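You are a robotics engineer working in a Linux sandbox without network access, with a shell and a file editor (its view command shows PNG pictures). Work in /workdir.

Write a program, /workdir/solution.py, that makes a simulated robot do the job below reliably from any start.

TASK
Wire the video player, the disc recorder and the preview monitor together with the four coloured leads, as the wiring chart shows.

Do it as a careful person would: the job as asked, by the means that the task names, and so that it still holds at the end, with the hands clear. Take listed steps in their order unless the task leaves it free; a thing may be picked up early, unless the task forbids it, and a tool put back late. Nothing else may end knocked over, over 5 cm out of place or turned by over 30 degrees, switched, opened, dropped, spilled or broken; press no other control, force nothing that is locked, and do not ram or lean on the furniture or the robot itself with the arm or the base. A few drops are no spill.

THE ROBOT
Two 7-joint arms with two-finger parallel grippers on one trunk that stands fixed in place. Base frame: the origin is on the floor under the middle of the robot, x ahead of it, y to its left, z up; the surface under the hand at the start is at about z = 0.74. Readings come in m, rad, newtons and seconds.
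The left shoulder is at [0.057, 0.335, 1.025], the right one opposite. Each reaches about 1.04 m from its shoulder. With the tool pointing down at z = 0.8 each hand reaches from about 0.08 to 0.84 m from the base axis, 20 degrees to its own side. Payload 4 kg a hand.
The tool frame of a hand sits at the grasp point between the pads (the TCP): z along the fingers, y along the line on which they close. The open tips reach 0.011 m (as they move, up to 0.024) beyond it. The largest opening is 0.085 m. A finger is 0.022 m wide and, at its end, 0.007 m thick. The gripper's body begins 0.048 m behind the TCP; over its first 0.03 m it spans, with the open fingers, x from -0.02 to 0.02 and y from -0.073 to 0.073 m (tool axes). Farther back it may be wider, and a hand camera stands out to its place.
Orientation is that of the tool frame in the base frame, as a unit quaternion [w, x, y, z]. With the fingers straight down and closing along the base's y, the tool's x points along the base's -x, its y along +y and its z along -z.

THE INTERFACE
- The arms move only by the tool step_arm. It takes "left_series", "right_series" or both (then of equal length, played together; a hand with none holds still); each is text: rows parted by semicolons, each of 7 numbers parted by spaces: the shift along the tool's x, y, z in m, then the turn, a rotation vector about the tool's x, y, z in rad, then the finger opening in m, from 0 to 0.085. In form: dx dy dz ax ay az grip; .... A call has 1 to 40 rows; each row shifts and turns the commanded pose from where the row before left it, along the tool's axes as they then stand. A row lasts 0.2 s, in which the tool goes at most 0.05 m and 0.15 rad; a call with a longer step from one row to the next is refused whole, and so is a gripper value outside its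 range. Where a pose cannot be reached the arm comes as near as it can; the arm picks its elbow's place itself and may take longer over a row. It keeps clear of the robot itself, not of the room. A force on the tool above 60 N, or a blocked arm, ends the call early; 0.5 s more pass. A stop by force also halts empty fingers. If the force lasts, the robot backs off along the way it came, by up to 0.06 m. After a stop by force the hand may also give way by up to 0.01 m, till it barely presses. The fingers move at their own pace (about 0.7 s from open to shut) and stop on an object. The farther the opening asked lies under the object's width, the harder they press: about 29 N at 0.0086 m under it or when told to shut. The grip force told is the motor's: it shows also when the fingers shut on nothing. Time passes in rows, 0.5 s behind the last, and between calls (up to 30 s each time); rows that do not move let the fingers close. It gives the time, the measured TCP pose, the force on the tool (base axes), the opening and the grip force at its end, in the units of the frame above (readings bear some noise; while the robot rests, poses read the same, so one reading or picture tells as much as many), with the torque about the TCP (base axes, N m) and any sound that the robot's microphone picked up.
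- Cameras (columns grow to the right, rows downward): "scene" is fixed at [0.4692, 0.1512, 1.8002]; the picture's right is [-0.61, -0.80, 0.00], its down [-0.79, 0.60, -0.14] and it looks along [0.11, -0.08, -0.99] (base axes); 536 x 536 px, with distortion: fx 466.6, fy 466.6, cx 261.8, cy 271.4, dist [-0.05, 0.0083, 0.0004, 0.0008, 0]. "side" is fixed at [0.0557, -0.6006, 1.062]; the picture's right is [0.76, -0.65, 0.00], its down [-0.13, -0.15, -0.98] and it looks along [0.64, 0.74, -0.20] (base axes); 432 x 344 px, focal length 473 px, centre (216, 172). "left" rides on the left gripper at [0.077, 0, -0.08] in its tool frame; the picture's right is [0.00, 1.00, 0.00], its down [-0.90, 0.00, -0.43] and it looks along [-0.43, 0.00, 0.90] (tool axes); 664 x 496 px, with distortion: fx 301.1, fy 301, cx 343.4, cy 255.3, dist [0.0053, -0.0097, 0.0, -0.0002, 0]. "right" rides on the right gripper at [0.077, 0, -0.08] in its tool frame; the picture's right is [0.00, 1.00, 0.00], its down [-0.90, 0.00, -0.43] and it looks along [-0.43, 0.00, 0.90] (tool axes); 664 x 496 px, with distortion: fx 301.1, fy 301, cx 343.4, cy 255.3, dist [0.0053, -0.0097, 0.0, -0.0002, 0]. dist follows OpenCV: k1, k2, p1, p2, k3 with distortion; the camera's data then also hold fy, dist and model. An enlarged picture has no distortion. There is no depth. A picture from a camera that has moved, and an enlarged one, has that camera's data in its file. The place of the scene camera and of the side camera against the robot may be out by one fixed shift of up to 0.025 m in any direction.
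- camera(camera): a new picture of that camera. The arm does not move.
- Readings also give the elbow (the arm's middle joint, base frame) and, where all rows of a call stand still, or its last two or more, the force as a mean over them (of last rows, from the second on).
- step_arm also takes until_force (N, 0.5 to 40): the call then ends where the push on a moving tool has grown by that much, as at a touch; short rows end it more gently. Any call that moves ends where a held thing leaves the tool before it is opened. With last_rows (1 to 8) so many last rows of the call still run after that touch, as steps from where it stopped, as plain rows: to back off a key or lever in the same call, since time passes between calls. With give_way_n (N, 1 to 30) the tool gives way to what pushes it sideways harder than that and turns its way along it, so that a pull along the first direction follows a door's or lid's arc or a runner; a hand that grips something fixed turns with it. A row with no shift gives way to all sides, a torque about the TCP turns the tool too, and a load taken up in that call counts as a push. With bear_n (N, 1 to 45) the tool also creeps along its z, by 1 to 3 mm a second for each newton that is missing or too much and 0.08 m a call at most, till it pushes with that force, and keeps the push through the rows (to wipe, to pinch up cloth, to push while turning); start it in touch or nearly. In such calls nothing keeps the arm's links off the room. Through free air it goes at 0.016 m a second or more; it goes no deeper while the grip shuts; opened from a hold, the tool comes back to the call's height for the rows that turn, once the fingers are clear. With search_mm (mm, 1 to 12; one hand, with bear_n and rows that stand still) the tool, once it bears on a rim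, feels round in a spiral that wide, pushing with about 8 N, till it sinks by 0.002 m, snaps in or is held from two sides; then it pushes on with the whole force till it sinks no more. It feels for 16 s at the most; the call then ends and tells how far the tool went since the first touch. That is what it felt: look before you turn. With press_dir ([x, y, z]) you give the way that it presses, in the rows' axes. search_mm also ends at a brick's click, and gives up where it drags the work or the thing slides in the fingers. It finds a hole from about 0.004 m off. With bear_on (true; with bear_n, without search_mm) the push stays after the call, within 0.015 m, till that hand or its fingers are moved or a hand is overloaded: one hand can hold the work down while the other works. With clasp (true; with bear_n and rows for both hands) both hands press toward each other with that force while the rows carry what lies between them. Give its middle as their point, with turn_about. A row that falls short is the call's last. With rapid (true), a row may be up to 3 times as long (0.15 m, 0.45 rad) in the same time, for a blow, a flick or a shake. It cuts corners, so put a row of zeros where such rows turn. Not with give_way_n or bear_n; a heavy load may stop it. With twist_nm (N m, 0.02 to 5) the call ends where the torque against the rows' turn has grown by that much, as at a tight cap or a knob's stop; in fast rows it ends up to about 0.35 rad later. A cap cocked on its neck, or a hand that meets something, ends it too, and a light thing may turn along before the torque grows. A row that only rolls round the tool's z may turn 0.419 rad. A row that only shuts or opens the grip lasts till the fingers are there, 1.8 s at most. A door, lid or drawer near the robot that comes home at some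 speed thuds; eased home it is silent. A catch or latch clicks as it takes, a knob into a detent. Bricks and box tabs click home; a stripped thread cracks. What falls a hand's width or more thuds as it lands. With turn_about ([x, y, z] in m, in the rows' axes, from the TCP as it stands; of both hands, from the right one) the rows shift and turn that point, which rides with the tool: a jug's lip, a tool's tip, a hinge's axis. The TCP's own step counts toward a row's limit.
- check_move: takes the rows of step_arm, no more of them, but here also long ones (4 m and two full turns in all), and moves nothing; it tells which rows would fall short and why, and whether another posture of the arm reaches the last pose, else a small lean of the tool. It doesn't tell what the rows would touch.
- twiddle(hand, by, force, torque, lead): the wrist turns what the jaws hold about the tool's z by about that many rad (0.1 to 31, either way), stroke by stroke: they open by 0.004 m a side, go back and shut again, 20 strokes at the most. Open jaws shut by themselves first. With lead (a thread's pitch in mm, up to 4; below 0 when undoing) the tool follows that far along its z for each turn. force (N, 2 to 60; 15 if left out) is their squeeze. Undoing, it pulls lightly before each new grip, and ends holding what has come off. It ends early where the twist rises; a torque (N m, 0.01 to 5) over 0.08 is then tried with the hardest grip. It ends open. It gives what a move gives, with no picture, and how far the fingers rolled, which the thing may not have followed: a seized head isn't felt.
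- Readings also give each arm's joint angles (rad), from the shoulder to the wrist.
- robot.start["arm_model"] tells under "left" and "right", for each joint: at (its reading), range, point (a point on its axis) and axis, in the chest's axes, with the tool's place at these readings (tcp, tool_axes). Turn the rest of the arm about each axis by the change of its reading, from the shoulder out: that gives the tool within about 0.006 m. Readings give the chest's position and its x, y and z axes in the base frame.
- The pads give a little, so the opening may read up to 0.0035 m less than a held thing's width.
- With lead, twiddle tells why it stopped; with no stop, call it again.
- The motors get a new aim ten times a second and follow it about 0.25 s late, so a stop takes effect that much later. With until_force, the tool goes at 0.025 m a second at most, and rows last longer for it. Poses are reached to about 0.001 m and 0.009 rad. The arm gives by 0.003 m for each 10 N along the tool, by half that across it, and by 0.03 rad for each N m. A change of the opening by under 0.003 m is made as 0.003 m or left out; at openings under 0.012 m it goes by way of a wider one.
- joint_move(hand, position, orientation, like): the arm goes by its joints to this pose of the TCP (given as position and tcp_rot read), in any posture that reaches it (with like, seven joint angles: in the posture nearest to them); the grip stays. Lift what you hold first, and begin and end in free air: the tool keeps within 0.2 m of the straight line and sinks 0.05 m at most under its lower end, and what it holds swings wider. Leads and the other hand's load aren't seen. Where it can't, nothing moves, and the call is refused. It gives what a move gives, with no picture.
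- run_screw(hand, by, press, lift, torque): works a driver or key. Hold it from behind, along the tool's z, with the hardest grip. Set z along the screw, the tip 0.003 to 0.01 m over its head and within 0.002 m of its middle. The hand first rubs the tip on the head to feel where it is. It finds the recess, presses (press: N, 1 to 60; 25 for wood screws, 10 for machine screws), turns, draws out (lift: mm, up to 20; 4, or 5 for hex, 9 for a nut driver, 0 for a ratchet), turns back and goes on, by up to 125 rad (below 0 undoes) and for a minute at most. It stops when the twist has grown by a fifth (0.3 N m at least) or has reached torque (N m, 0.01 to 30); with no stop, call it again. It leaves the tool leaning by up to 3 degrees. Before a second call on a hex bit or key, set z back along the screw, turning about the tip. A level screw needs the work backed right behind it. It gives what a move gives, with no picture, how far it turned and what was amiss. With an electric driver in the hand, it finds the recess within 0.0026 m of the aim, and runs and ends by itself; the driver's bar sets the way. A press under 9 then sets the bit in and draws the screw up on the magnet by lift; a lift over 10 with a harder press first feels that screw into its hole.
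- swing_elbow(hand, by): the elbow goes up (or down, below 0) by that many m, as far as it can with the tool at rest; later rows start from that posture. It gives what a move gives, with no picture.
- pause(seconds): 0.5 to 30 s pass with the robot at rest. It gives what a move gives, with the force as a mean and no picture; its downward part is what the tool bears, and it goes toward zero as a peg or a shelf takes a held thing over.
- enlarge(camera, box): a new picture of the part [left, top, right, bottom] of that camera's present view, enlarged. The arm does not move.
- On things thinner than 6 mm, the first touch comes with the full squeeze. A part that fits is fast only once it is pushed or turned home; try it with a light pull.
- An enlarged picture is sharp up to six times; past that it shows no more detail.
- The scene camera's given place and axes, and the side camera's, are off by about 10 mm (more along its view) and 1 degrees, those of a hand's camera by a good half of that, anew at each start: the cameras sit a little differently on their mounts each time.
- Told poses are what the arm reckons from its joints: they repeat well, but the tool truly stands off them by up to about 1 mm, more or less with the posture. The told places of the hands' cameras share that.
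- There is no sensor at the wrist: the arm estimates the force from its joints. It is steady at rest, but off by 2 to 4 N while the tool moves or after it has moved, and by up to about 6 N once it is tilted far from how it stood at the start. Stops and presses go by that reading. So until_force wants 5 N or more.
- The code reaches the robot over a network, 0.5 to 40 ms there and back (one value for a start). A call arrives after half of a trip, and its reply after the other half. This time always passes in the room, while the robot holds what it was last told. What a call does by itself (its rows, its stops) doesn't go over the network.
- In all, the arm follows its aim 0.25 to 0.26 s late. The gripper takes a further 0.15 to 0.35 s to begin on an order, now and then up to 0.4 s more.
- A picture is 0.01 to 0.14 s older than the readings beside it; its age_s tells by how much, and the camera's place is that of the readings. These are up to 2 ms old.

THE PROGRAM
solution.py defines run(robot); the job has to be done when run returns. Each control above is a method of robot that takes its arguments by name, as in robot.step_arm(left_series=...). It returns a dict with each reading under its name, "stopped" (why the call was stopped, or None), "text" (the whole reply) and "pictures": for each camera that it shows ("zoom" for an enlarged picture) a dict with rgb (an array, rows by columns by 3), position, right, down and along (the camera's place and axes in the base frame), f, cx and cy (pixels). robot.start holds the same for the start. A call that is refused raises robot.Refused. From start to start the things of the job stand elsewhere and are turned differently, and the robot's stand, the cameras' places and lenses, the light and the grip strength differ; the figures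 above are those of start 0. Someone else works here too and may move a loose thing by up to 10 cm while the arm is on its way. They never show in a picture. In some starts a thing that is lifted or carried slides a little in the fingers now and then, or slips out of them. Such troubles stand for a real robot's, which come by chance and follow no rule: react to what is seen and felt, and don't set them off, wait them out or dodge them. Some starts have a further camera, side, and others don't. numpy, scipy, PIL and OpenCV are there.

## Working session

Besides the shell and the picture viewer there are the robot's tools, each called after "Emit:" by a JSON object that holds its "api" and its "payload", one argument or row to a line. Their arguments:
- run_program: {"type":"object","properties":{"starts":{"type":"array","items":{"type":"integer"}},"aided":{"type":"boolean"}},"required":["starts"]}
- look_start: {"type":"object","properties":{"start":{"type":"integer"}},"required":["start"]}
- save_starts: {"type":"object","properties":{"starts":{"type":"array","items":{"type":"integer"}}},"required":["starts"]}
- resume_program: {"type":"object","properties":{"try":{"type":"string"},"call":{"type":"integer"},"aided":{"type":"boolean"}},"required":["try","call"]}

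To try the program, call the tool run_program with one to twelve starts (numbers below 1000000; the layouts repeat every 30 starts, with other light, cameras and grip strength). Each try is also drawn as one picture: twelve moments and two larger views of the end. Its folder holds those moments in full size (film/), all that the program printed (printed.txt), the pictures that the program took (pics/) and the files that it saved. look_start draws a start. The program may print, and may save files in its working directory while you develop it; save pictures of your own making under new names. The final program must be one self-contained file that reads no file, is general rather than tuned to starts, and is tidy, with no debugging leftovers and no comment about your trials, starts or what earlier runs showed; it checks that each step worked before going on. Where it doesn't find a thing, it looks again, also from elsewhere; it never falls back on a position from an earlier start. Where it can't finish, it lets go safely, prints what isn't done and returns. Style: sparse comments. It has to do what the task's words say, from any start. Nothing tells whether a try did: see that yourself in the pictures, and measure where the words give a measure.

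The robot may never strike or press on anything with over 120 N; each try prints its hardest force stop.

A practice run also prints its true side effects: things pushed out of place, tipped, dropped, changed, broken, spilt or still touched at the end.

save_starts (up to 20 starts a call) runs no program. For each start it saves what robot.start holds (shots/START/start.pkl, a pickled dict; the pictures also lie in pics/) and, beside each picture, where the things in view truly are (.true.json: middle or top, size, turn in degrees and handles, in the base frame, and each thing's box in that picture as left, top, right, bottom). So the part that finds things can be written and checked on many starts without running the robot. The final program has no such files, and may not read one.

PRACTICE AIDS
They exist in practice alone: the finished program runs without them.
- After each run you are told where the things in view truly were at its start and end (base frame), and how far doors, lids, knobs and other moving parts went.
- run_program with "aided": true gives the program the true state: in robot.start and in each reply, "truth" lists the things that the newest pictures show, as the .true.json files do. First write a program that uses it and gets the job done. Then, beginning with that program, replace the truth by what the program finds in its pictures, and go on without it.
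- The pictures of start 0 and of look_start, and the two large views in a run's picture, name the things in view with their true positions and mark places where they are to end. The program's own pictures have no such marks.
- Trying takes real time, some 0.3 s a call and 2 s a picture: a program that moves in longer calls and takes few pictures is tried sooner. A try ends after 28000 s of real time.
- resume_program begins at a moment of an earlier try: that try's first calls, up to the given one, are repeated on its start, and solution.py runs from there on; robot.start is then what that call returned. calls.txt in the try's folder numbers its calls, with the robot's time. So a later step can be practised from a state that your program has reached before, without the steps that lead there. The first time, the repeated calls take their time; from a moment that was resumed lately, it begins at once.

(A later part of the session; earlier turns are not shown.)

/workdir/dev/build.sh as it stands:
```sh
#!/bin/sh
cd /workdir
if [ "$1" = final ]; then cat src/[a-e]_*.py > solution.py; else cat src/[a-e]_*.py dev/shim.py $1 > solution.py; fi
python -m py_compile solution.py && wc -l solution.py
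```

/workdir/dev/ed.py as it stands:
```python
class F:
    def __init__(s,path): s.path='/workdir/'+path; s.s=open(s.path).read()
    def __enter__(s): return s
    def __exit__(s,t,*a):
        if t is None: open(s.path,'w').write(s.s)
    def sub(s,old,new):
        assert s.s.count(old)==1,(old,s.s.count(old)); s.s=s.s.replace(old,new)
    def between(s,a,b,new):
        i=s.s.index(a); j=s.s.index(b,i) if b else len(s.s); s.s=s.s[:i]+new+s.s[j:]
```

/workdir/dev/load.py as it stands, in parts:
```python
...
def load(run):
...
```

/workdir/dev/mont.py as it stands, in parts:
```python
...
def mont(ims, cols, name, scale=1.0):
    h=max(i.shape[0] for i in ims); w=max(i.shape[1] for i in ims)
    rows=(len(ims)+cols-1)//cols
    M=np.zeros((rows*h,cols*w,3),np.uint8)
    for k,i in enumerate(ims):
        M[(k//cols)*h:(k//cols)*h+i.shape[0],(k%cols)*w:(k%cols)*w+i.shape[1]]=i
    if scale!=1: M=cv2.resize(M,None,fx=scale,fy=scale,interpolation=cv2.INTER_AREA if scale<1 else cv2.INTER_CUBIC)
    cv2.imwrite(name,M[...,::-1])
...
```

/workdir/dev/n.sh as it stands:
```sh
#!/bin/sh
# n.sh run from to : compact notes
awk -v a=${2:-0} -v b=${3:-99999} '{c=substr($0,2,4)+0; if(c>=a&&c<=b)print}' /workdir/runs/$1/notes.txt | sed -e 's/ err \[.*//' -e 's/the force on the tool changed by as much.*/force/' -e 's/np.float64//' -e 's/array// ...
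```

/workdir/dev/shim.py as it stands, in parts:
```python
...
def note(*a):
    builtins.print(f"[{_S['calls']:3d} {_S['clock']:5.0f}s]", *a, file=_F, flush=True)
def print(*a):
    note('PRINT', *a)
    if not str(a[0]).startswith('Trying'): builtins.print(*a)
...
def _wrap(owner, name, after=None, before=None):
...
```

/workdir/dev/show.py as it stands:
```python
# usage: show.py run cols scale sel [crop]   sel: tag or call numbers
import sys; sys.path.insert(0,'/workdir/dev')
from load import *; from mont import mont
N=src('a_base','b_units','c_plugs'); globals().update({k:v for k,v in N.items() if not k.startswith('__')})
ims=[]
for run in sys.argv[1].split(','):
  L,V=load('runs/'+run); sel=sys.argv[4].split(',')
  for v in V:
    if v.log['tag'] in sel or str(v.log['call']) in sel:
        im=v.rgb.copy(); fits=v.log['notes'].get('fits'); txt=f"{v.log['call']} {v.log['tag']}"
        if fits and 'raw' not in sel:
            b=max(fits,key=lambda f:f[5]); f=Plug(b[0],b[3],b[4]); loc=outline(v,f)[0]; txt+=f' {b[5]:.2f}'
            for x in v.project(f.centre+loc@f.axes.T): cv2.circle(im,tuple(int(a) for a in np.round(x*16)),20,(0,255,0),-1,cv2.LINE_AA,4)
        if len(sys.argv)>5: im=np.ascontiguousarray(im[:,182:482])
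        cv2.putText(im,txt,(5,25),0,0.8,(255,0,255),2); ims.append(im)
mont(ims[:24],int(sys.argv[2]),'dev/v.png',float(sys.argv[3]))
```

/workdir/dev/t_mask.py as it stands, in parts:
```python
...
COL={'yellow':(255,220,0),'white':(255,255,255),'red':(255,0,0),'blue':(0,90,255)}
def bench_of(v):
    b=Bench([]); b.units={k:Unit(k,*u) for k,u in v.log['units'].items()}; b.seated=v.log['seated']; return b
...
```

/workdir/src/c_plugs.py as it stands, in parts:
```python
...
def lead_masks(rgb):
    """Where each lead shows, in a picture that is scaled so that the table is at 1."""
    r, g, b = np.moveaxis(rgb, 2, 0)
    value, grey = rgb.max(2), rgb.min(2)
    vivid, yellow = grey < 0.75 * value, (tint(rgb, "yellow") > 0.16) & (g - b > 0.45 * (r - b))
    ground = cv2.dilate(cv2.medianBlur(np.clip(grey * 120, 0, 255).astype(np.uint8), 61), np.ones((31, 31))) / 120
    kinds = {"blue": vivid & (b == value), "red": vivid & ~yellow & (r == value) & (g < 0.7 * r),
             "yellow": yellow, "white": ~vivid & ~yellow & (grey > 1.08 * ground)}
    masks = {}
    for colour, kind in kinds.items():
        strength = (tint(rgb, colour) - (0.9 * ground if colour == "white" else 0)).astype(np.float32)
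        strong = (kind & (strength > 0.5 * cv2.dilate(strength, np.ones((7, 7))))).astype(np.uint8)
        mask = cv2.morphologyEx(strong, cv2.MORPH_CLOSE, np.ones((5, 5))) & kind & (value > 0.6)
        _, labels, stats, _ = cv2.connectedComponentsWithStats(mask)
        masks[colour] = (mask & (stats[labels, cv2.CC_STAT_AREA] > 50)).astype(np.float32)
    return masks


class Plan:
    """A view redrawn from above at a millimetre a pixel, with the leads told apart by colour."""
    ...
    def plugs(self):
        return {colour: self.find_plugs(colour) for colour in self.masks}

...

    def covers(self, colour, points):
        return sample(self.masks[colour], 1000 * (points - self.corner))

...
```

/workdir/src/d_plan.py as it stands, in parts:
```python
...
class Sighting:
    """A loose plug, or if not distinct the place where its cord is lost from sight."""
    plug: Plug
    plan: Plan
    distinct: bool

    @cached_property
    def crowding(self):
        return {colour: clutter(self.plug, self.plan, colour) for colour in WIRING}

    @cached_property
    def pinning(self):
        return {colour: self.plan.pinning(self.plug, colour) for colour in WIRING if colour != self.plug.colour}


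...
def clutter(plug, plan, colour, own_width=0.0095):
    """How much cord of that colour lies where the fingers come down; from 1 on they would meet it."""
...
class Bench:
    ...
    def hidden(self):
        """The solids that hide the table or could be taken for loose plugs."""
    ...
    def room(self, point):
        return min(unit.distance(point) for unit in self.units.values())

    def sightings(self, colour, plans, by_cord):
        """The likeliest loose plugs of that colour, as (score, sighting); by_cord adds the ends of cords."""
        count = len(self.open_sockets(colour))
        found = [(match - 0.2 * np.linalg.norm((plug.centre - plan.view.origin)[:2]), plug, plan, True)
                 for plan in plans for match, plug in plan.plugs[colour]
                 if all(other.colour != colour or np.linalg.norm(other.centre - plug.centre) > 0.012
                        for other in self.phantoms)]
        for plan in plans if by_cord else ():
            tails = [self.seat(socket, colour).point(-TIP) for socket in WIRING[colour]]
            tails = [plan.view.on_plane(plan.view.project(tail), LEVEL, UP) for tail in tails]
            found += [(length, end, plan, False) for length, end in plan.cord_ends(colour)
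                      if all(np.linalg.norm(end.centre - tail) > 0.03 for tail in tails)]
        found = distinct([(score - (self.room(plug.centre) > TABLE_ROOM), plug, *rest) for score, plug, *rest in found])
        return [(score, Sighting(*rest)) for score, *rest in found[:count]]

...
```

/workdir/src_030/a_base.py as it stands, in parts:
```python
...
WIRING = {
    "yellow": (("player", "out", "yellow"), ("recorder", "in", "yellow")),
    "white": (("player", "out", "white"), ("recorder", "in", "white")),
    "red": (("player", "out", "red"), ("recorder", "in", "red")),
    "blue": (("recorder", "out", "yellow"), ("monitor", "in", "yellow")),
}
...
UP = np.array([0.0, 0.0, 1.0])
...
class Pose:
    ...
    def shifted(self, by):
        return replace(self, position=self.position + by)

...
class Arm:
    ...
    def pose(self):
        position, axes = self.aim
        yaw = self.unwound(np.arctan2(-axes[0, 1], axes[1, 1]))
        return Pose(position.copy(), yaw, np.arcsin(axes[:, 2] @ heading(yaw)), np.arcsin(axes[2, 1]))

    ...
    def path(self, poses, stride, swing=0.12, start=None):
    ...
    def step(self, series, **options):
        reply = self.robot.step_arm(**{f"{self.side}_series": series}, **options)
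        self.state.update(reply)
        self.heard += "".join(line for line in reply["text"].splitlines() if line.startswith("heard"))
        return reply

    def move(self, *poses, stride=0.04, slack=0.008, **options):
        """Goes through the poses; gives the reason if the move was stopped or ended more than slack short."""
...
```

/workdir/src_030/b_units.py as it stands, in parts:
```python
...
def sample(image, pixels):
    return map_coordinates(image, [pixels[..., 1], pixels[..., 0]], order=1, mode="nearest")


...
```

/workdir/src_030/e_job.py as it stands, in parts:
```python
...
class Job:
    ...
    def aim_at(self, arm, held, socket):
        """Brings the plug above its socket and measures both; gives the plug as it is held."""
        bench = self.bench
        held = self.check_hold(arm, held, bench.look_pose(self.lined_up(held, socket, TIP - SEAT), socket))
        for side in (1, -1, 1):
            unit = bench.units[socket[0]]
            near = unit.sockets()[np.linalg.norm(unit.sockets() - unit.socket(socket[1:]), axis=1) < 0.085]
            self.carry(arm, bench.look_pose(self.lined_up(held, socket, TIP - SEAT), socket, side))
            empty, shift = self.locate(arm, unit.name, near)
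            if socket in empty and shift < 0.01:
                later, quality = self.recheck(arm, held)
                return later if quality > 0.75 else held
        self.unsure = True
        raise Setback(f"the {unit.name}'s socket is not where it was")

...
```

View /workdir/dev/v.png

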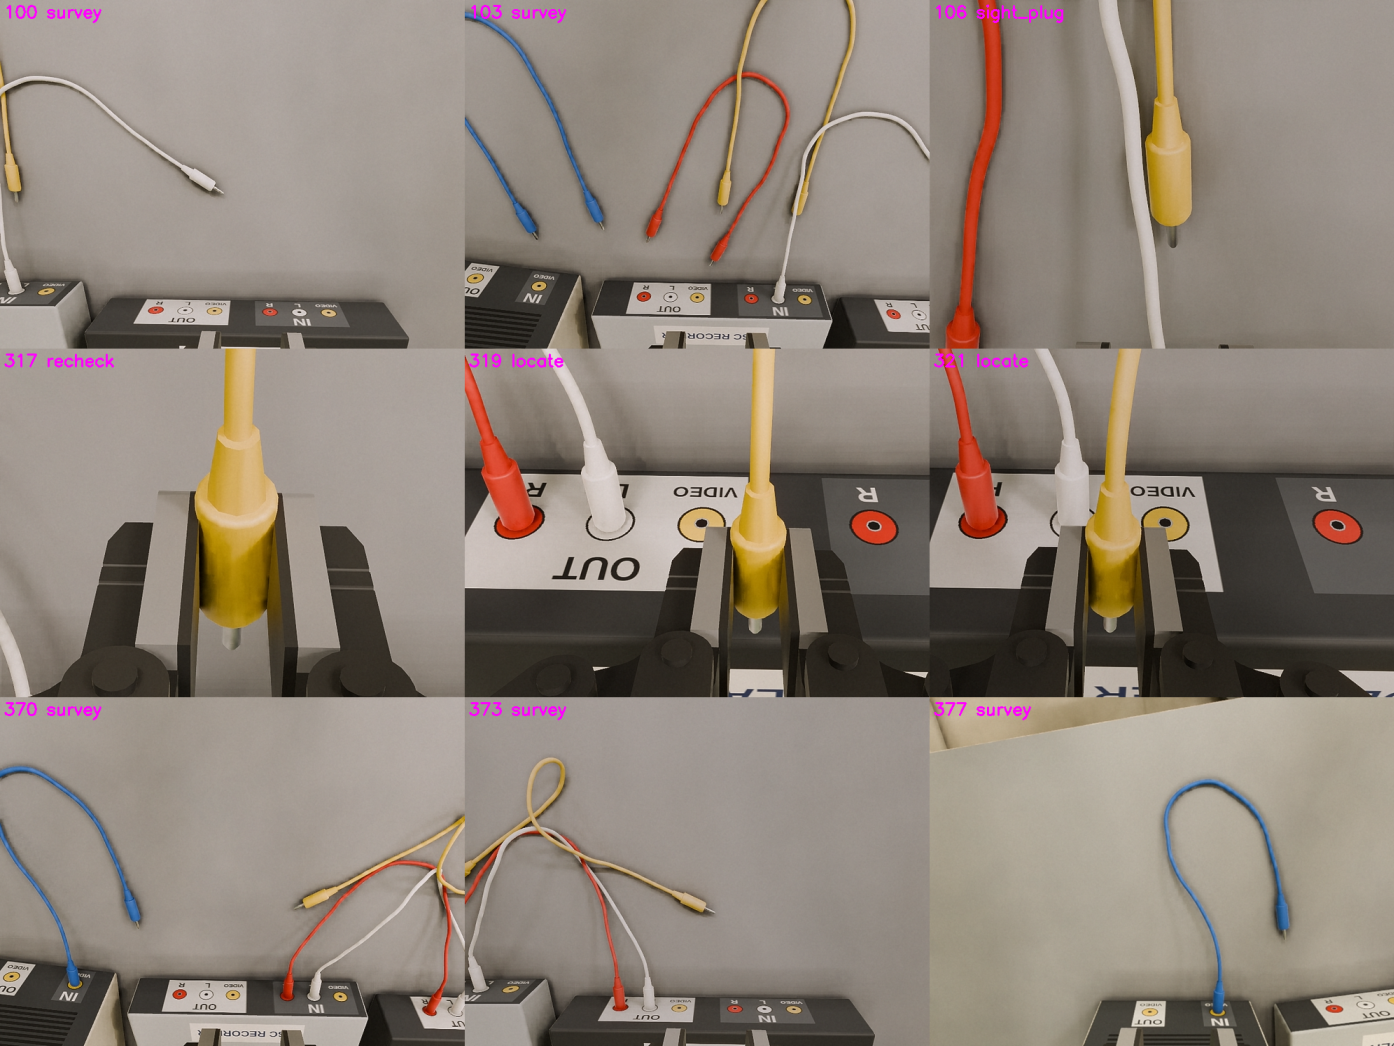

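```bash
cd /workdir && cat > dev/t_one.py <<'EOF'
import sys; sys.path.insert(0,'/workdir/dev')
from t_plan import *
L,V=load('runs/'+sys.argv[1]); ims=[]
for v in V:
    if str(v.log['call']) in sys.argv[3:]:
        b=bench_of(v); p=Plan(v,b.hidden()); c=sys.argv[2]
        print(v.log['call'],[(round(m,2),q.centre.round(3),round(np.degrees(q.yaw))) for m,q in p.plugs[c]])
        im=np.full((*p.seen.shape,3),70,np.uint8); im[~p.seen]=20
        for k,m in p.masks.items(): im[m>0]=COL[k]
        ims.append(im)
mont(ims,len(ims),'dev/v.png',1.0)
EOF
python dev/t_one.py 031_start68 yellow 373 381; python - <<'EOF'
import sys; sys.path.insert(0,'/workdir/dev')
from t_plan import *
L,V=load('runs/031_start68'); v=[v for v in V if v.log['call']==373][0]
a=v.rgb[285:305,318:350].astype(int); print(np.median(v.rgb.reshape(-1,3),0)); print(a[::2,12]); 
EOF
```

```text
373 []
381 [(np.float64(1.0), array([0.56 , 0.056, 0.746]), -60)]
[153. 144. 137.]
[[ 96  79  58]
 [207 182 144]
 [198 172 137]
 [201 176 148]
 [202 179 150]
 [195 170 132]
 [194 165 114]
 [187 153  83]
 [171 134  42]
 [177 149  83]]
```

View /workdir/dev/v.png

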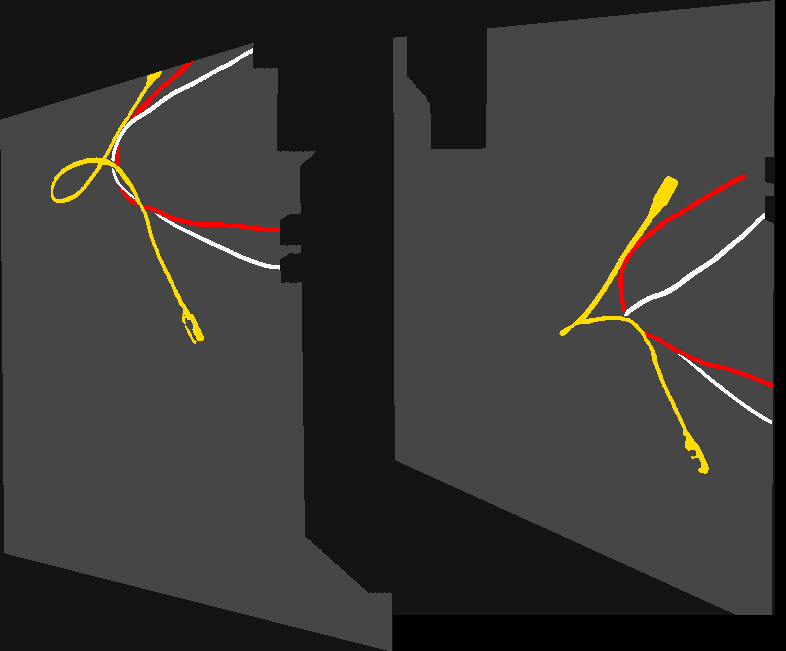

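```bash
cd /workdir && cat dev/t_mask.py | head -40; cat dev/load.py; nproc
```

```text
# t_mask.py scale run:call[:x,y] ...
import sys; sys.path.insert(0,'/workdir/dev')
from load import *; from mont import mont
N=src('a_base','b_units','c_plugs','d_plan'); globals().update({k:v for k,v in N.items() if not k.startswith('__')})
COL={'yellow':(255,220,0),'white':(255,255,255),'red':(255,0,0),'blue':(0,90,255)}
def bench_of(v):
    b=Bench([]); b.units={k:Unit(k,*u) for k,u in v.log['units'].items()}; b.seated=v.log['seated']; return b
def draw(plan,v):
    rows,cols=plan.seen.shape
    px=v.project(plan.place(np.dstack(np.meshgrid(range(cols),range(rows))))).astype(np.float32)
    raw=cv2.remap(v.rgb,px,None,cv2.INTER_LINEAR)
    im=np.zeros_like(raw); im[plan.seen]=60
    for c,m in plan.masks.items(): im[m>0]=COL[c]
    return raw,im
if __name__=='__main__':
    ims=[]
    for a in sys.argv[2:]:
        run,call,*pt=a.split(':'); L,V=load('runs/'+run); v=[v for v in V if v.log['call']==int(call)][0]
        plan=Plan(v,bench_of(v).hidden()); raw,im=draw(plan,v)
        for c in COL:
            for m,p in plan.plugs[c]:
                q=((p.point(np.array([[0],[0.027]]))-plan.corner)[:,:2]*1000).astype(int); cv2.arrowedLine(im,tuple(map(int,q[0])),tuple(map(int,q[1])),(0,255,0),1); print(a,c,round(m,2),p.centre.round(3))
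        if pt:
            x,y=((np.array([*map(float,pt[0].split(','))])-plan.corner[:2])*1000).astype(int); P=lambda i:np.pad(i,((200,200),(200,200),(0,0)))[y+110:y+290,x+60:x+260]
            raw,im=P(raw),P(im)
        ims+=[np.ascontiguousarray(np.vstack([raw,im]))]
    mont(ims,4,'dev/v.png',float(sys.argv[1]))
import sys, json, pickle, glob, types, numpy as np, cv2
NS={}
def src(*names):
    exec('\n'.join(open(f'/workdir/src/{n}.py').read() for n in names), NS); return NS
def load(run):
    L=pickle.load(open(f'{run}/log.pkl','rb'))
    files=sorted(glob.glob(f'{run}/pics/*_zoom.png'),key=lambda f:int(f.split('/')[-1].split('_')[0]))
    views=[]
    for f,v in zip(files,L['views']):
        p=json.load(open(f[:-4]+'.json')); p['rgb']=cv2.imread(f)[...,::-1].copy()
        if 'told' in v: p.update(v['told'])
        arm=types.SimpleNamespace(camera_position=v['cam'][0],camera_axes=v['cam'][1],mount_error=v['mount'])
        w=NS['View'](p,arm); w.log=v; w.file=f; views.append(w)
    return L,views
2
```

```bash
cd /workdir && cat > dev/t_find.py <<'EOF'
# plug finding in all survey views against the truth; writes a pickle for comparison
import sys,pickle,os; sys.path.insert(0,'/workdir/dev')
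from t_mask import *
from multiprocessing import Pool
cv2.setNumThreads(1)
def one(run):
    L,V=load('runs/'+run); hit,miss,false=[],[],[]
    for v in [v for v in V if v.log['tag']=='survey'][:26]:
        p=Plan(v,bench_of(v).hidden()); T=[t for t in v.log['truth'] or [] if 'plug' in t['name']]
        for c in COL:
            P=[np.array(t['centre']) for t in T if t['name'].startswith(c)]
            for q in P:
                px=1000*(q-p.corner)[:2]
                if q[2]<0.753 and sample(np.pad(p.seen,1).astype(float),px+1+np.array([[20,0],[-20,0],[0,20],[0,-20]])).min()>0.9:
                    ok=any(np.linalg.norm((f.centre-q)[:2])<0.01 for _,f in p.plugs[c]); (hit if ok else miss).append((run,v.log['call'],c,tuple(q[:2].round(2))))
            for m,f in p.plugs[c]:
                if all(np.linalg.norm((f.centre-q)[:2])>0.02 for q in P) and bench_of(v).room(f.centre)<0.31: false.append((run,v.log['call'],c,tuple(f.centre[:2].round(2)),round(m,2)))
    return hit,miss,false
if __name__=='__main__':
    R=Pool(2).map(one,sys.argv[2:]); R=[sum((r[i] for r in R),[]) for i in range(3)]
    pickle.dump(R,open(sys.argv[1],'wb'))
    for n,r in zip(('hit','miss','false'),R): print(n,dict(Counter(x[2] for x in r)))
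EOF
time OMP_NUM_THREADS=1 python dev/t_find.py /tmp/f0.pkl $(cd runs; ls -d 030_* 031_*)
python - <<'EOF'
import sys; sys.path.insert(0,'dev')
from ed import F
with F('src/c_plugs.py') as f:
    f.sub('''        _, labels, stats, _ = cv2.connectedComponentsWithStats(mask)
''','''        if colour == "yellow":
            sheen = (strength > 0.08) & (value > 1.15) & (g - b > 0.45 * (r - b))
            mask |= cv2.dilate(mask, np.ones((9, 9))) & sheen
        _, labels, stats, _ = cv2.connectedComponentsWithStats(mask)
''')
EOF
OMP_NUM_THREADS=1 python dev/t_find.py /tmp/f1.pkl $(cd runs; ls -d 030_* 031_*)
python - <<'EOF'
import pickle
a,b=(pickle.load(open(f'/tmp/f{i}.pkl','rb')) for i in (0,1))
f=lambda x:f"{x[0]}:{x[1]}:{x[3][0]},{x[3][1]} {x[2][0]}"
print('new misses',[f(x) for x in b[1] if x not in a[1]]); print('cured',len([x for x in a[1] if x not in b[1]]))
print('new false',[f(x) for x in b[2] if x[:3] not in [y[:3] for y in a[2]]])
EOF
```

```text
hit {'yellow': 273, 'red': 276, 'blue': 370, 'white': 265}
miss {'blue': 1, 'white': 23, 'yellow': 10}
false {'white': 3, 'blue': 1}
hit {'yellow': 280, 'red': 276, 'blue': 370, 'white': 266}
miss {'blue': 1, 'white': 22, 'yellow': 3}
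false {'white': 3, 'blue': 1}
new misses []
cured 8
new false []
real	0m55.330s
user	1m39.339s
sys	0m2.282s
```

```bash
cd /workdir && python - <<'EOF'
import sys; sys.path.insert(0,'dev')
from ed import F
with F('src/d_plan.py') as f:
    f.sub('''    plan: Plan
    distinct: bool

    @cached_property
    def crowding(self):
        return {colour: clutter(self.plug, self.plan, colour) for colour in WIRING}
''','''    plan: Plan
    distinct: bool
    all_plans: list

    @cached_property
    def crowding(self):
        slant = self.plan.slant(self.plug) + 0.02
        steeper = [plan for plan in self.all_plans if plan.slant(self.plug) < slant]
        return {colour: max(clutter(self.plug, plan, colour) for plan in steeper
                            if plan is self.plan or colour != self.plug.colour) for colour in WIRING}
''')
    f.sub("match - 0.2 * np.linalg.norm((plug.centre - plan.view.origin)[:2])","match - 0.2 * plan.slant(plug)")
    f.sub("Sighting(*rest))","Sighting(*rest, plans))")
with F('src/c_plugs.py') as f:
    f.sub('''    def covers(self, colour, points):
''','''    def slant(self, plug):
        """How far to the side of the camera the plug lies."""
        return np.linalg.norm((plug.centre - self.view.origin)[:2])

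    def covers(self, colour, points):
''')
with F('src/e_job.py') as f:
    f.sub("for side in (1, -1, 1):","for side in (1, 1.6, -1.6):")
EOF
python - <<'EOF'
import pickle
b=pickle.load(open('/tmp/f1.pkl','rb'))
print([f"{x[0][1:3]}_{x[0][9:]}:{x[1]}:{x[3][0]},{x[3][1]} {x[2][0]}" for x in b[1]+b[2]])
EOF
python dev/t_diff.py $(cd runs; ls -d 031_*)
```

```text
['30_33:271:0.55,0.03 b', '30_36:160:0.55,0.2 w', '30_36:171:0.55,0.2 w', '30_36:172:0.55,0.2 w', '30_36:214:0.55,0.2 w', '30_36:257:0.55,0.2 w', '30_36:272:0.55,0.2 w', '30_36:284:0.55,0.2 w', '30_37:133:0.54,0.22 w', '30_37:179:0.54,0.22 w', '30_37:187:0.5,0.3 w', '30_37:341:0.55,0.22 w', '30_41:170:0.58,0.32 w', '31_66:167:0.55,0.2 w', '31_66:178:0.55,0.2 w', '31_66:179:0.55,0.2 w', '31_66:192:0.55,0.19 w', '31_67:130:0.54,0.22 w', '31_67:141:0.54,0.22 w', '31_67:142:0.54,0.22 w', '31_67:176:0.54,0.22 w', '31_67:222:0.54,0.22 w', '31_67:264:0.54,0.22 w', '31_75:131:0.47,0.13 y', '31_75:176:0.47,0.13 y', '31_75:251:0.47,0.13 y', '30_36:219:0.6,-0.43 w', '30_36:283:0.48,-0.26 b', '31_67:99:0.31,0.39 w', '31_75:213:0.51,0.26 w']
031_start61 yP rP y~ yR rR w~ bR bM wR
031_start66 yP rP wR w~ w~ bM[wP 8.4] bR[wP 8.2] wP y~
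031_start67 yR yP rP rR bR bM w~ wP wR
031_start68 wR yP[bM 4.6] wP bM[yP 2.6] rP[yP 2.4] y>[yP 4.0] rR y~ yP
031_start70 rP yP wR wP yR rR bR bM
031_start75 wR rP[wP 4.4] bM rR bR y~[wP 6.0] yP[wP 0.5] wP yR
031_start78 yP bM w> rP bR w> wR y> rR
031_start79 wP yR wR yP rP rR bR bM
031_start82 yP rP rR y~ bR[y~ 7.9] bM[y~ 7.6] y~ wR yR
031_start83 yR yP rP rR bR bM w~ wR wP
031_start86 yP yR rP rR bR bM w~ wR wP
031_start89 yR bM yP[w> 8.8] rP rR bR w~ wR w~
```

```bash
cd /workdir && cat runs/02[4-7]_*/notes.txt runs/03*/notes.txt | grep "PRINT Trying" | sed -e 's/.*again: //' -e 's/\(yellow\|white\|red\|blue\)/C/; s/\(left\|right\)/S/g; s/[0-9.]\+/N/g' | sort | uniq -c | sort -rn; grep -l "slipped\|has slid" runs/02[4-7]_*/notes.txt runs/03*/notes.txt; cat > dev/t_slide.py <<'EOF'
import sys,re,glob,numpy as np
for d in sorted(sum((glob.glob(f'/workdir/runs/{r}_*') for r in sys.argv[1:]),[])):
    out=[]
    for l in open(d+'/notes.txt'):
        m=re.search(r'\[\s*(\d+).*(picked|held) +c \[(.*?)\] tilt (\S+)',l)
        if m:
            c=np.array(m[3].split(),float); t=float(m[4])
            if m[2]=='held' and (np.linalg.norm(c-c0)>2.2 or abs(t-t0)>2): out.append(f"{m[1]}:{(c-c0).round(0).astype(int).tolist()}/{t-t0:.0f}")
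            c0,t0=c,t
    if out: print(d.split('/')[-1],*out[:8])
EOF
python dev/t_slide.py 024 025 026 027 030 031
```

```text
     52 the C cord is not where it was
     16 the S hand was held back: stopped in row N (S hand): the force on the tool changed by as much as was asked; the commanded pose now lies on the row's line, as far along as the tool got
      8 the fingers shut on N mm instead of the C lead
      7 the S hand was stopped: fell short
      7 the C plug is not where it was
      6 something lies under the fingers at the C lead
      5 the C plug does not find its socket
      2 the player's socket is not where it was
      2 the S hand was stopped: stopped in row N (S hand): the force on the tool passed its limit at N N (the readings are from after the stop); the commanded pose is now the measuC one
      2 the C plug has slid in the fingers
runs/027_start58/notes.txt
runs/031_start67/notes.txt
024_start1 278:[0, 0, 0]/-4
024_start3 113:[-1, 0, -1]/-5
024_start5 109:[-1, 0, -1]/-7
024_start6 256:[-1, 1, 1]/8
025_start10 142:[-1, 0, -1]/-6
025_start29 508:[-1, 0, -1]/-7
025_start8 79:[-1, 0, -1]/-6
025_start9 110:[-1, 0, -2]/-12
026_start16 113:[-1, 0, -2]/-12
026_start19 111:[2, 1, 1]/0 114:[-1, 0, -1]/-7
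026_start20 79:[0, 0, 0]/-3
027_start30 228:[-1, 0, -2]/-12
027_start32 146:[0, 0, -1]/-7
027_start34 242:[0, 0, 0]/4
027_start43 181:[-1, 0, -2]/-8
027_start45 79:[-1, 0, 0]/-3
027_start48 121:[-1, 0, -2]/-12
027_start53 609:[-1, 0, 1]/4 612:[0, 0, 0]/-4 615:[0, 0, 0]/4
027_start54 377:[0, 0, -1]/-3
027_start55 107:[0, 2, 0]/0 309:[-1, 0, -2]/-10 339:[0, 2, 0]/0
027_start56 301:[1, 0, 1]/6
027_start58 259:[-2, 0, 0]/1
030_start31 244:[-1, 0, -1]/-9
030_start33 181:[0, 1, 0]/-3
030_start37 684:[0, 0, -1]/-3
030_start41 311:[-1, 0, -1]/-7
030_start57 78:[0, 0, 0]/-3
031_start61 344:[-1, 0, -1]/-8
031_start66 149:[0, 0, -1]/-5
031_start67 373:[1, 0, -1]/-8 376:[-2, 1, 0]/8
031_start68 82:[-1, 0, -1]/-7 317:[1, 1, -2]/-7
031_start70 144:[-1, 0, -2]/-13
031_start75 79:[-1, 0, -1]/-9
031_start78 260:[0, 0, 0]/-6 373:[-3, 0, 1]/14
031_start79 147:[-1, 0, 0]/-4
031_start82 301:[-1, 0, -2]/-11 374:[2, 0, -1]/-9
```

```bash
cd /workdir && grep -c "plug is not where" runs/02[4-7]_*/notes.txt runs/03*/notes.txt | grep -v ":0"; grep -c FEEL runs/02[4-7]_*/notes.txt runs/03*/notes.txt | grep -v ":0"; grep -c "NO SNAP" runs/02[4-7]_*/notes.txt runs/03*/notes.txt | grep -v ":0"; dev/n.sh 031_start67 364 378 150; dev/n.sh 027_start58 250 265 150; dev/n.sh 031_start78 366 380 150; python dev/show.py 031_start67,031_start78 4 0.55 373,376,379
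```

```text
runs/024_start6/notes.txt:1
runs/027_start56/notes.txt:5
runs/027_start57/notes.txt:1
runs/027_start53/notes.txt:6
runs/025_start12/notes.txt:1
runs/025_start29/notes.txt:2
runs/025_start7/notes.txt:1
runs/027_start54/notes.txt:1
[364 453s] MOVE left white [0.43 0.05] 90.0 tilt 22.0 -> ('recorder', 'in', 'white') cost 7.27
[370 462s] picked c [-1.3 0. 26.4] tilt 21.7 yaw 0.0 w 12.4 F 25.5 [3. 1. 5.] q 1.00/2
[373 468s] held c [-0.5 0.4 25.8] tilt 13.3 yaw -0.4 w 12.4 q 0.44/10
[376 471s] held c [-2.6 1.1 26.3] tilt 21.7 yaw -0.3 w 12.4 q 0.33/10
[376 471s] PRINT Trying again: the white plug has slid in the fingers
[250 309s] MOVE left yellow [0.58 0.2 ] -10.0 tilt 22.0 -> ('player', 'out', 'yellow') cost 3.84
[256 316s] picked c [ 0.2 0. 25.5] tilt 22.4 yaw -0.0 w 12.4 F 28.8 [5. 1. 6.] q 0.83/2
[259 325s] held c [-2. -0.2 25.9] tilt 23.2 yaw 0.3 w 12.4 q 0.53/10
[262 327s] held c [-2.1 -0.2 25.6] tilt 22.9 yaw 0.3 w 12.4 q 0.44/10
[262 327s] PRINT Trying again: the yellow plug has slid in the fingers
[370 499s] picked c [-2.9 0. 23.3] tilt 21.9 yaw -0.0 w 12.2 F 34.8 [ 0. -2. 1.] q 0.54/2
[373 513s] held c [-6.2 -0.1 24.1] tilt 36.1 yaw 0.3 w 12.2 q 0.70/10
[376 515s] held c [-5.8 -0.1 23.4] tilt 36.8 yaw 0.3 w 12.2 q 0.80/10
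[378 521s] unit recorder 1 rings; moved [ 0. -0.1 0.2] -0.0 z 779.4 miss 0.1
[379 521s] held c [-5.8 -0.2 23.5] tilt 36.9 yaw 0.5 w 12.2 q 0.79/1
```

View /workdir/dev/v.png

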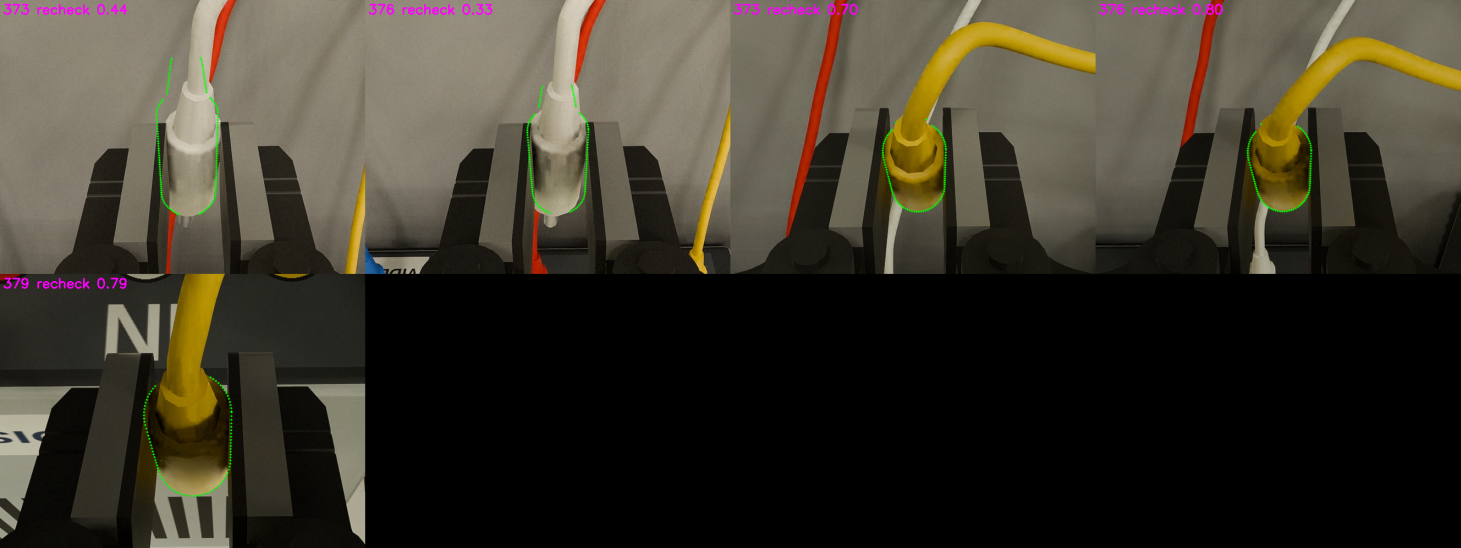

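```bash
cd /workdir && cat > dev/inject.py <<'EOF'

# ---- fault injection (development only): the plug is let fall at chosen moments
_I = dict(n=0, plan=None)
def _drop(arm, where):
    if _I['plan'] and _I['plan'].get(_I['n']) == where:
        del _I['plan'][_I['n']]
        note('PRINT INJECT drop at', where, arm.pose.position.round(3))
        arm.step("0 0 0 0 0 0 0.02"); arm.step("0 0 0 0 0 0 0")
def _count(s, arm, held, socket):
    if _I['plan'] is None:
        rng = np.random.default_rng(int(1e4 * abs(s.robot.start['left_position'][1])) + int(s.robot.start['pictures']['left']['f'] * 100))
        a, b = rng.integers(1, 5), rng.integers(6, 9)
        _I['plan'] = {int(a): rng.choice(['lift', 'look', 'enter']), int(b): rng.choice(['lift', 'look', 'enter'])}
    _I['n'] += 1
    if _I['plan'].get(_I['n']) == 'lift':
        arm.move(arm.pose.shifted(0.05 * UP)); _drop(arm, 'lift')
_wrap(Job, 'plug_in', None, _count)
_wrap(Job, 'check_hold', lambda r, s, a, *k: _drop(a, 'look'))
_wrap(Job, 'enter', None, lambda s, a, *k: _drop(a, 'enter'))
EOF
dev/build.sh dev/inject.py
```

```text
1592 solution.py
```

Emit:
{"api": "run_program", "payload": {
  "starts": [60,62,63,64,65,69,71,72],
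  "aided": true
}}

```text
start 60: the program ran to its end; ended at 535 s after 441 calls; force stops 0; side effects: none; picture: runs/032_start60/film.png
truly, at the start (base frame, m): white phono lead middle [0.436, 0.356, 0.743]; white phono plug middle [0.555, 0.403, 0.746], turned -89.0 degrees; white phono plug middle [0.557, 0.313, 0.746], turned -89.0 degrees; yellow phono lead middle [0.392, 0.055, 0.742]; yellow phono plug middle [0.506, 0.113, 0.746], turned -83.0 degrees; yellow phono plug middle [0.517, 0.024, 0.746], turned -83.0 degrees; red phono lead middle [0.553, 0.074, 0.745]; red phono plug middle [0.617, 0.174, 0.746], turned -56.0 degrees; red phono plug middle [0.667, 0.1, 0.746], turned -56.0 degrees; blue phono lead middle [0.519, -0.178, 0.743]; blue phono plug middle [0.647, -0.162, 0.746], turned -103.0 degrees; blue phono plug middle [0.626, -0.25, 0.746], turned -103.0 degrees; video player middle [0.798, 0.38, 0.786], turned -89.0 degrees
truly, at the end (base frame, m): white phono lead middle [0.573, 0.199, 0.759]; white phono plug middle [0.671, 0.301, 0.78], turned -89.0 degrees; white phono plug middle [0.697, 0.114, 0.78], turned -90.0 degrees; yellow phono lead middle [0.586, 0.25, 0.771]; yellow phono plug middle [0.697, 0.15, 0.78], turned -90.0 degrees; yellow phono plug middle [0.671, 0.337, 0.78], turned -89.0 degrees; red phono lead middle [0.586, 0.15, 0.754]; red phono plug middle [0.672, 0.265, 0.78], turned -89.0 degrees; red phono plug middle [0.697, 0.078, 0.78], turned -90.0 degrees; blue phono lead middle [0.609, -0.098, 0.759]; blue phono plug middle [0.697, 0.005, 0.78], turned -90.0 degrees; blue phono plug middle [0.74, -0.195, 0.78], turned -103.0 degrees
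All four leads are plugged in.

start 62: the program ran to its end; ended at 771 s after 564 calls; force stops 0; side effects: none; picture: runs/032_start62/film.png
truly, at the start (base frame, m): white phono lead middle [0.441, 0.268, 0.743]; white phono plug middle [0.567, 0.245, 0.746], turned -121.0 degrees; white phono plug middle [0.521, 0.168, 0.746], turned -121.0 degrees; yellow phono lead middle [0.465, 0.048, 0.743]; yellow phono plug middle [0.581, 0.104, 0.746], turned -85.0 degrees; yellow phono plug middle [0.589, 0.014, 0.746], turned -85.0 degrees; red phono lead middle [0.528, -0.21, 0.743]; red phono plug middle [0.655, -0.192, 0.746], turned -102.0 degrees; red phono plug middle [0.637, -0.28, 0.746], turned -102.0 degrees; blue phono lead middle [0.404, -0.197, 0.743]; blue phono plug middle [0.522, -0.146, 0.746], turned -87.0 degrees; blue phono plug middle [0.526, -0.235, 0.746], turned -87.0 degrees
truly, at the end (base frame, m): white phono lead middle [0.584, 0.057, 0.761]; white phono plug middle [0.694, 0.161, 0.78], turned -83.0 degrees; white phono plug middle [0.694, -0.043, 0.78], turned -88.0 degrees; yellow phono lead middle [0.582, 0.086, 0.758]; yellow phono plug middle [0.69, 0.197, 0.78], turned -83.0 degrees; yellow phono plug middle [0.693, -0.007, 0.78], turned -88.0 degrees; red phono lead middle [0.588, 0.019, 0.757]; red phono plug middle [0.699, 0.125, 0.78], turned -83.0 degrees; red phono plug middle [0.695, -0.079, 0.78], turned -88.0 degrees; blue phono lead middle [0.616, -0.266, 0.771]; blue phono plug middle [0.722, -0.364, 0.78], turned -88.0 degrees; blue phono plug middle [0.697, -0.152, 0.78], turned -88.0 degrees
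All four leads are plugged in.

start 63: the program ran to its end; ended at 615 s after 472 calls; force stops 0; side effects: none; picture: runs/032_start63/film.png
truly, at the start (base frame, m): white phono lead middle [0.469, 0.283, 0.743]; white phono plug middle [0.596, 0.301, 0.746], turned -103.0 degrees; white phono plug middle [0.577, 0.213, 0.746], turned -103.0 degrees; yellow phono lead middle [0.45, 0.102, 0.743]; yellow phono plug middle [0.564, 0.162, 0.746], turned -83.0 degrees; yellow phono plug middle [0.574, 0.072, 0.746], turned -83.0 degrees; red phono lead middle [0.497, -0.083, 0.743]; red phono plug middle [0.625, -0.068, 0.746], turned -104.0 degrees; red phono plug middle [0.604, -0.156, 0.746], turned -104.0 degrees; blue phono lead middle [0.426, -0.094, 0.744]; blue phono plug middle [0.554, -0.085, 0.746], turned -106.0 degrees; blue phono plug middle [0.529, -0.171, 0.746], turned -106.0 degrees
truly, at the end (base frame, m): white phono lead middle [0.567, 0.093, 0.76]; white phono plug middle [0.682, 0.198, 0.779], turned -85.0 degrees; white phono plug middle [0.673, -0.004, 0.78], turned -88.0 degrees; yellow phono lead middle [0.565, 0.133, 0.758]; yellow phono plug middle [0.679, 0.233, 0.78], turned -84.0 degrees; yellow phono plug middle [0.671, 0.032, 0.78], turned -88.0 degrees; red phono lead middle [0.571, 0.061, 0.758]; red phono plug middle [0.686, 0.162, 0.78], turned -84.0 degrees; red phono plug middle [0.674, -0.04, 0.78], turned -88.0 degrees; blue phono lead middle [0.597, -0.209, 0.759]; blue phono plug middle [0.678, -0.113, 0.78], turned -88.0 degrees; blue phono plug middle [0.734, -0.3, 0.78], turned -112.0 degrees
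All four leads are plugged in.

start 64: the program ran to its end; ended at 846 s after 644 calls; force stops 0; side effects: none; picture: runs/032_start64/film.png
truly, at the start (base frame, m): white phono lead middle [0.425, 0.183, 0.743]; white phono plug middle [0.551, 0.211, 0.746], turned -98.0 degrees; white phono plug middle [0.539, 0.122, 0.746], turned -98.0 degrees; yellow phono lead middle [0.437, -0.075, 0.744]; yellow phono plug middle [0.527, 0.021, 0.746], turned -61.0 degrees; yellow phono plug middle [0.559, -0.058, 0.746], turned -61.0 degrees; red phono lead middle [0.456, -0.173, 0.745]; red phono plug middle [0.578, -0.141, 0.746], turned -97.0 degrees; red phono plug middle [0.574, -0.228, 0.746], turned -96.0 degrees; blue phono lead middle [0.499, -0.254, 0.743]; blue phono plug middle [0.623, -0.282, 0.746], turned -123.0 degrees; blue phono plug middle [0.575, -0.357, 0.746], turned -123.0 degrees; preview monitor middle [0.858, -0.455, 0.83], turned -95.0 degrees
truly, at the end (base frame, m): white phono lead middle [0.593, 0.02, 0.759]; white phono plug middle [0.699, 0.116, 0.78], turned -89.0 degrees; white phono plug middle [0.709, -0.078, 0.78], turned -93.0 degrees; yellow phono lead middle [0.597, 0.034, 0.762]; yellow phono plug middle [0.699, 0.152, 0.78], turned -89.0 degrees; yellow phono plug middle [0.711, -0.042, 0.78], turned -92.0 degrees; red phono lead middle [0.592, -0.016, 0.759]; red phono plug middle [0.699, 0.08, 0.78], turned -89.0 degrees; red phono plug middle [0.708, -0.114, 0.78], turned -92.0 degrees; blue phono lead middle [0.607, -0.29, 0.759]; blue phono plug middle [0.704, -0.187, 0.78], turned -92.0 degrees; blue phono plug middle [0.729, -0.394, 0.78], turned -95.0 degrees
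All four leads are plugged in.

start 65: the program ran to its end; ended at 737 s after 571 calls; force stops 0; side effects: none; picture: runs/032_start65/film.png
truly, at the start (base frame, m): white phono lead middle [0.428, 0.362, 0.743]; white phono plug middle [0.554, 0.339, 0.746], turned -121.0 degrees; white phono plug middle [0.507, 0.262, 0.746], turned -121.0 degrees; yellow phono lead middle [0.377, 0.072, 0.744]; yellow phono plug middle [0.5, 0.071, 0.746], turned -112.0 degrees; yellow phono plug middle [0.479, -0.012, 0.746], turned -112.0 degrees; red phono lead middle [0.456, 0.021, 0.743]; red phono plug middle [0.586, 0.041, 0.746], turned -102.0 degrees; red phono plug middle [0.562, -0.047, 0.746], turned -100.0 degrees; blue phono lead middle [0.422, -0.221, 0.743]; blue phono plug middle [0.503, -0.123, 0.746], turned -60.0 degrees; blue phono plug middle [0.548, -0.201, 0.746], turned -60.0 degrees
truly, at the end (base frame, m): white phono lead middle [0.531, 0.142, 0.759]; white phono plug middle [0.633, 0.259, 0.78], turned -83.0 degrees; white phono plug middle [0.647, 0.064, 0.78], turned -90.0 degrees; yellow phono lead middle [0.535, 0.178, 0.756]; yellow phono plug middle [0.629, 0.294, 0.78], turned -83.0 degrees; yellow phono plug middle [0.647, 0.1, 0.78], turned -90.0 degrees; red phono lead middle [0.538, 0.147, 0.762]; red phono plug middle [0.637, 0.223, 0.78], turned -84.0 degrees; red phono plug middle [0.647, 0.028, 0.78], turned -90.0 degrees; blue phono lead middle [0.553, -0.165, 0.759]; blue phono plug middle [0.647, -0.045, 0.78], turned -90.0 degrees; blue phono plug middle [0.672, -0.263, 0.78], turned -85.0 degrees; video player middle [0.752, 0.349, 0.786], turned -83.0 degrees
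All four leads are plugged in.

start 69: the program ran to its end; ended at 641 s after 479 calls; force stops 0; side effects: none; picture: runs/032_start69/film.png
truly, at the start (base frame, m): white phono lead middle [0.422, 0.226, 0.744]; white phono plug middle [0.533, 0.293, 0.746], turned -79.0 degrees; white phono plug middle [0.546, 0.203, 0.746], turned -80.0 degrees; yellow phono lead middle [0.488, 0.154, 0.743]; yellow phono plug middle [0.615, 0.135, 0.746], turned -119.0 degrees; yellow phono plug middle [0.571, 0.056, 0.746], turned -119.0 degrees; red phono lead middle [0.473, -0.157, 0.743]; red phono plug middle [0.538, -0.046, 0.746], turned -51.0 degrees; red phono plug middle [0.595, -0.116, 0.746], turned -51.0 degrees; blue phono lead middle [0.528, -0.347, 0.743]; blue phono plug middle [0.637, -0.278, 0.746], turned -78.0 degrees; blue phono plug middle [0.655, -0.366, 0.746], turned -78.0 degrees; disc recorder middle [0.82, -0.075, 0.779], turned -90.0 degrees
truly, at the end (base frame, m): white phono lead middle [0.575, 0.105, 0.761]; white phono plug middle [0.674, 0.21, 0.78], turned -90.0 degrees; white phono plug middle [0.697, 0.014, 0.78], turned -90.0 degrees; yellow phono lead middle [0.575, 0.145, 0.759]; yellow phono plug middle [0.673, 0.246, 0.78], turned -89.0 degrees; yellow phono plug middle [0.697, 0.05, 0.78], turned -90.0 degrees; red phono lead middle [0.575, 0.072, 0.759]; red phono plug middle [0.674, 0.174, 0.78], turned -89.0 degrees; red phono plug middle [0.697, -0.022, 0.78], turned -90.0 degrees; blue phono lead middle [0.699, -0.158, 0.759]; blue phono plug middle [0.697, -0.095, 0.78], turned -89.0 degrees; blue phono plug middle [0.771, -0.293, 0.78], turned -117.0 degrees
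All four leads are plugged in.

start 71: the program ran to its end; ended at 589 s after 473 calls; force stops 0; side effects: none; picture: runs/032_start71/film.png
truly, at the start (base frame, m): white phono lead middle [0.461, 0.368, 0.743]; white phono plug middle [0.582, 0.413, 0.746], turned -90.0 degrees; white phono plug middle [0.582, 0.323, 0.746], turned -90.0 degrees; yellow phono lead middle [0.483, 0.25, 0.743]; yellow phono plug middle [0.608, 0.282, 0.746], turned -96.0 degrees; yellow phono plug middle [0.598, 0.192, 0.746], turned -96.0 degrees; red phono lead middle [0.453, 0.085, 0.743]; red phono plug middle [0.575, 0.124, 0.746], turned -93.0 degrees; red phono plug middle [0.571, 0.034, 0.746], turned -93.0 degrees; blue phono lead middle [0.474, -0.168, 0.743]; blue phono plug middle [0.544, -0.061, 0.746], turned -54.0 degrees; blue phono plug middle [0.597, -0.133, 0.746], turned -54.0 degrees; video player middle [0.805, 0.393, 0.786], turned -86.0 degrees
truly, at the end (base frame, m): white phono lead middle [0.564, 0.205, 0.761]; white phono plug middle [0.683, 0.307, 0.78], turned -85.0 degrees; white phono plug middle [0.665, 0.101, 0.78], turned -90.0 degrees; yellow phono lead middle [0.563, 0.24, 0.758]; yellow phono plug middle [0.68, 0.343, 0.78], turned -86.0 degrees; yellow phono plug middle [0.664, 0.138, 0.78], turned -90.0 degrees; red phono lead middle [0.566, 0.175, 0.76]; red phono plug middle [0.686, 0.272, 0.78], turned -86.0 degrees; red phono plug middle [0.665, 0.065, 0.78], turned -90.0 degrees; blue phono lead middle [0.56, -0.113, 0.759]; blue phono plug middle [0.665, -0.008, 0.78], turned -90.0 degrees; blue phono plug middle [0.675, -0.208, 0.78], turned -90.0 degrees
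All four leads are plugged in.

start 72: the program ran to its end; ended at 613 s after 466 calls; force stops 0; side effects: none; picture: runs/032_start72/film.png
truly, at the start (base frame, m): white phono lead middle [0.487, 0.28, 0.743]; white phono plug middle [0.614, 0.299, 0.746], turned -102.0 degrees; white phono plug middle [0.595, 0.211, 0.746], turned -102.0 degrees; yellow phono lead middle [0.479, 0.044, 0.743]; yellow phono plug middle [0.607, 0.058, 0.746], turned -104.0 degrees; yellow phono plug middle [0.585, -0.029, 0.746], turned -104.0 degrees; red phono lead middle [0.479, -0.194, 0.743]; red phono plug middle [0.56, -0.096, 0.746], turned -59.0 degrees; red phono plug middle [0.606, -0.173, 0.746], turned -60.0 degrees; blue phono lead middle [0.409, -0.312, 0.743]; blue phono plug middle [0.518, -0.248, 0.746], turned -80.0 degrees; blue phono plug middle [0.536, -0.326, 0.746], turned -77.0 degrees; preview monitor middle [0.729, -0.395, 0.83], turned -89.0 degrees; disc recorder middle [0.77, -0.125, 0.779], turned -90.0 degrees
truly, at the end (base frame, m): white phono lead middle [0.544, 0.069, 0.76]; white phono plug middle [0.661, 0.17, 0.779], turned -90.0 degrees; white phono plug middle [0.647, -0.036, 0.78], turned -90.0 degrees; yellow phono lead middle [0.545, 0.108, 0.758]; yellow phono plug middle [0.662, 0.206, 0.78], turned -90.0 degrees; yellow phono plug middle [0.647, 0.0, 0.78], turned -90.0 degrees; red phono lead middle [0.545, 0.039, 0.759]; red phono plug middle [0.661, 0.134, 0.78], turned -90.0 degrees; red phono plug middle [0.647, -0.072, 0.78], turned -90.0 degrees; blue phono lead middle [0.514, -0.231, 0.758]; blue phono plug middle [0.647, -0.145, 0.78], turned -90.0 degrees; blue phono plug middle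 [0.595, -0.348, 0.779], turned -88.0 degrees; preview monitor middle [0.729, -0.395, 0.83], turned -89.0 degrees
All four leads are plugged in.
```

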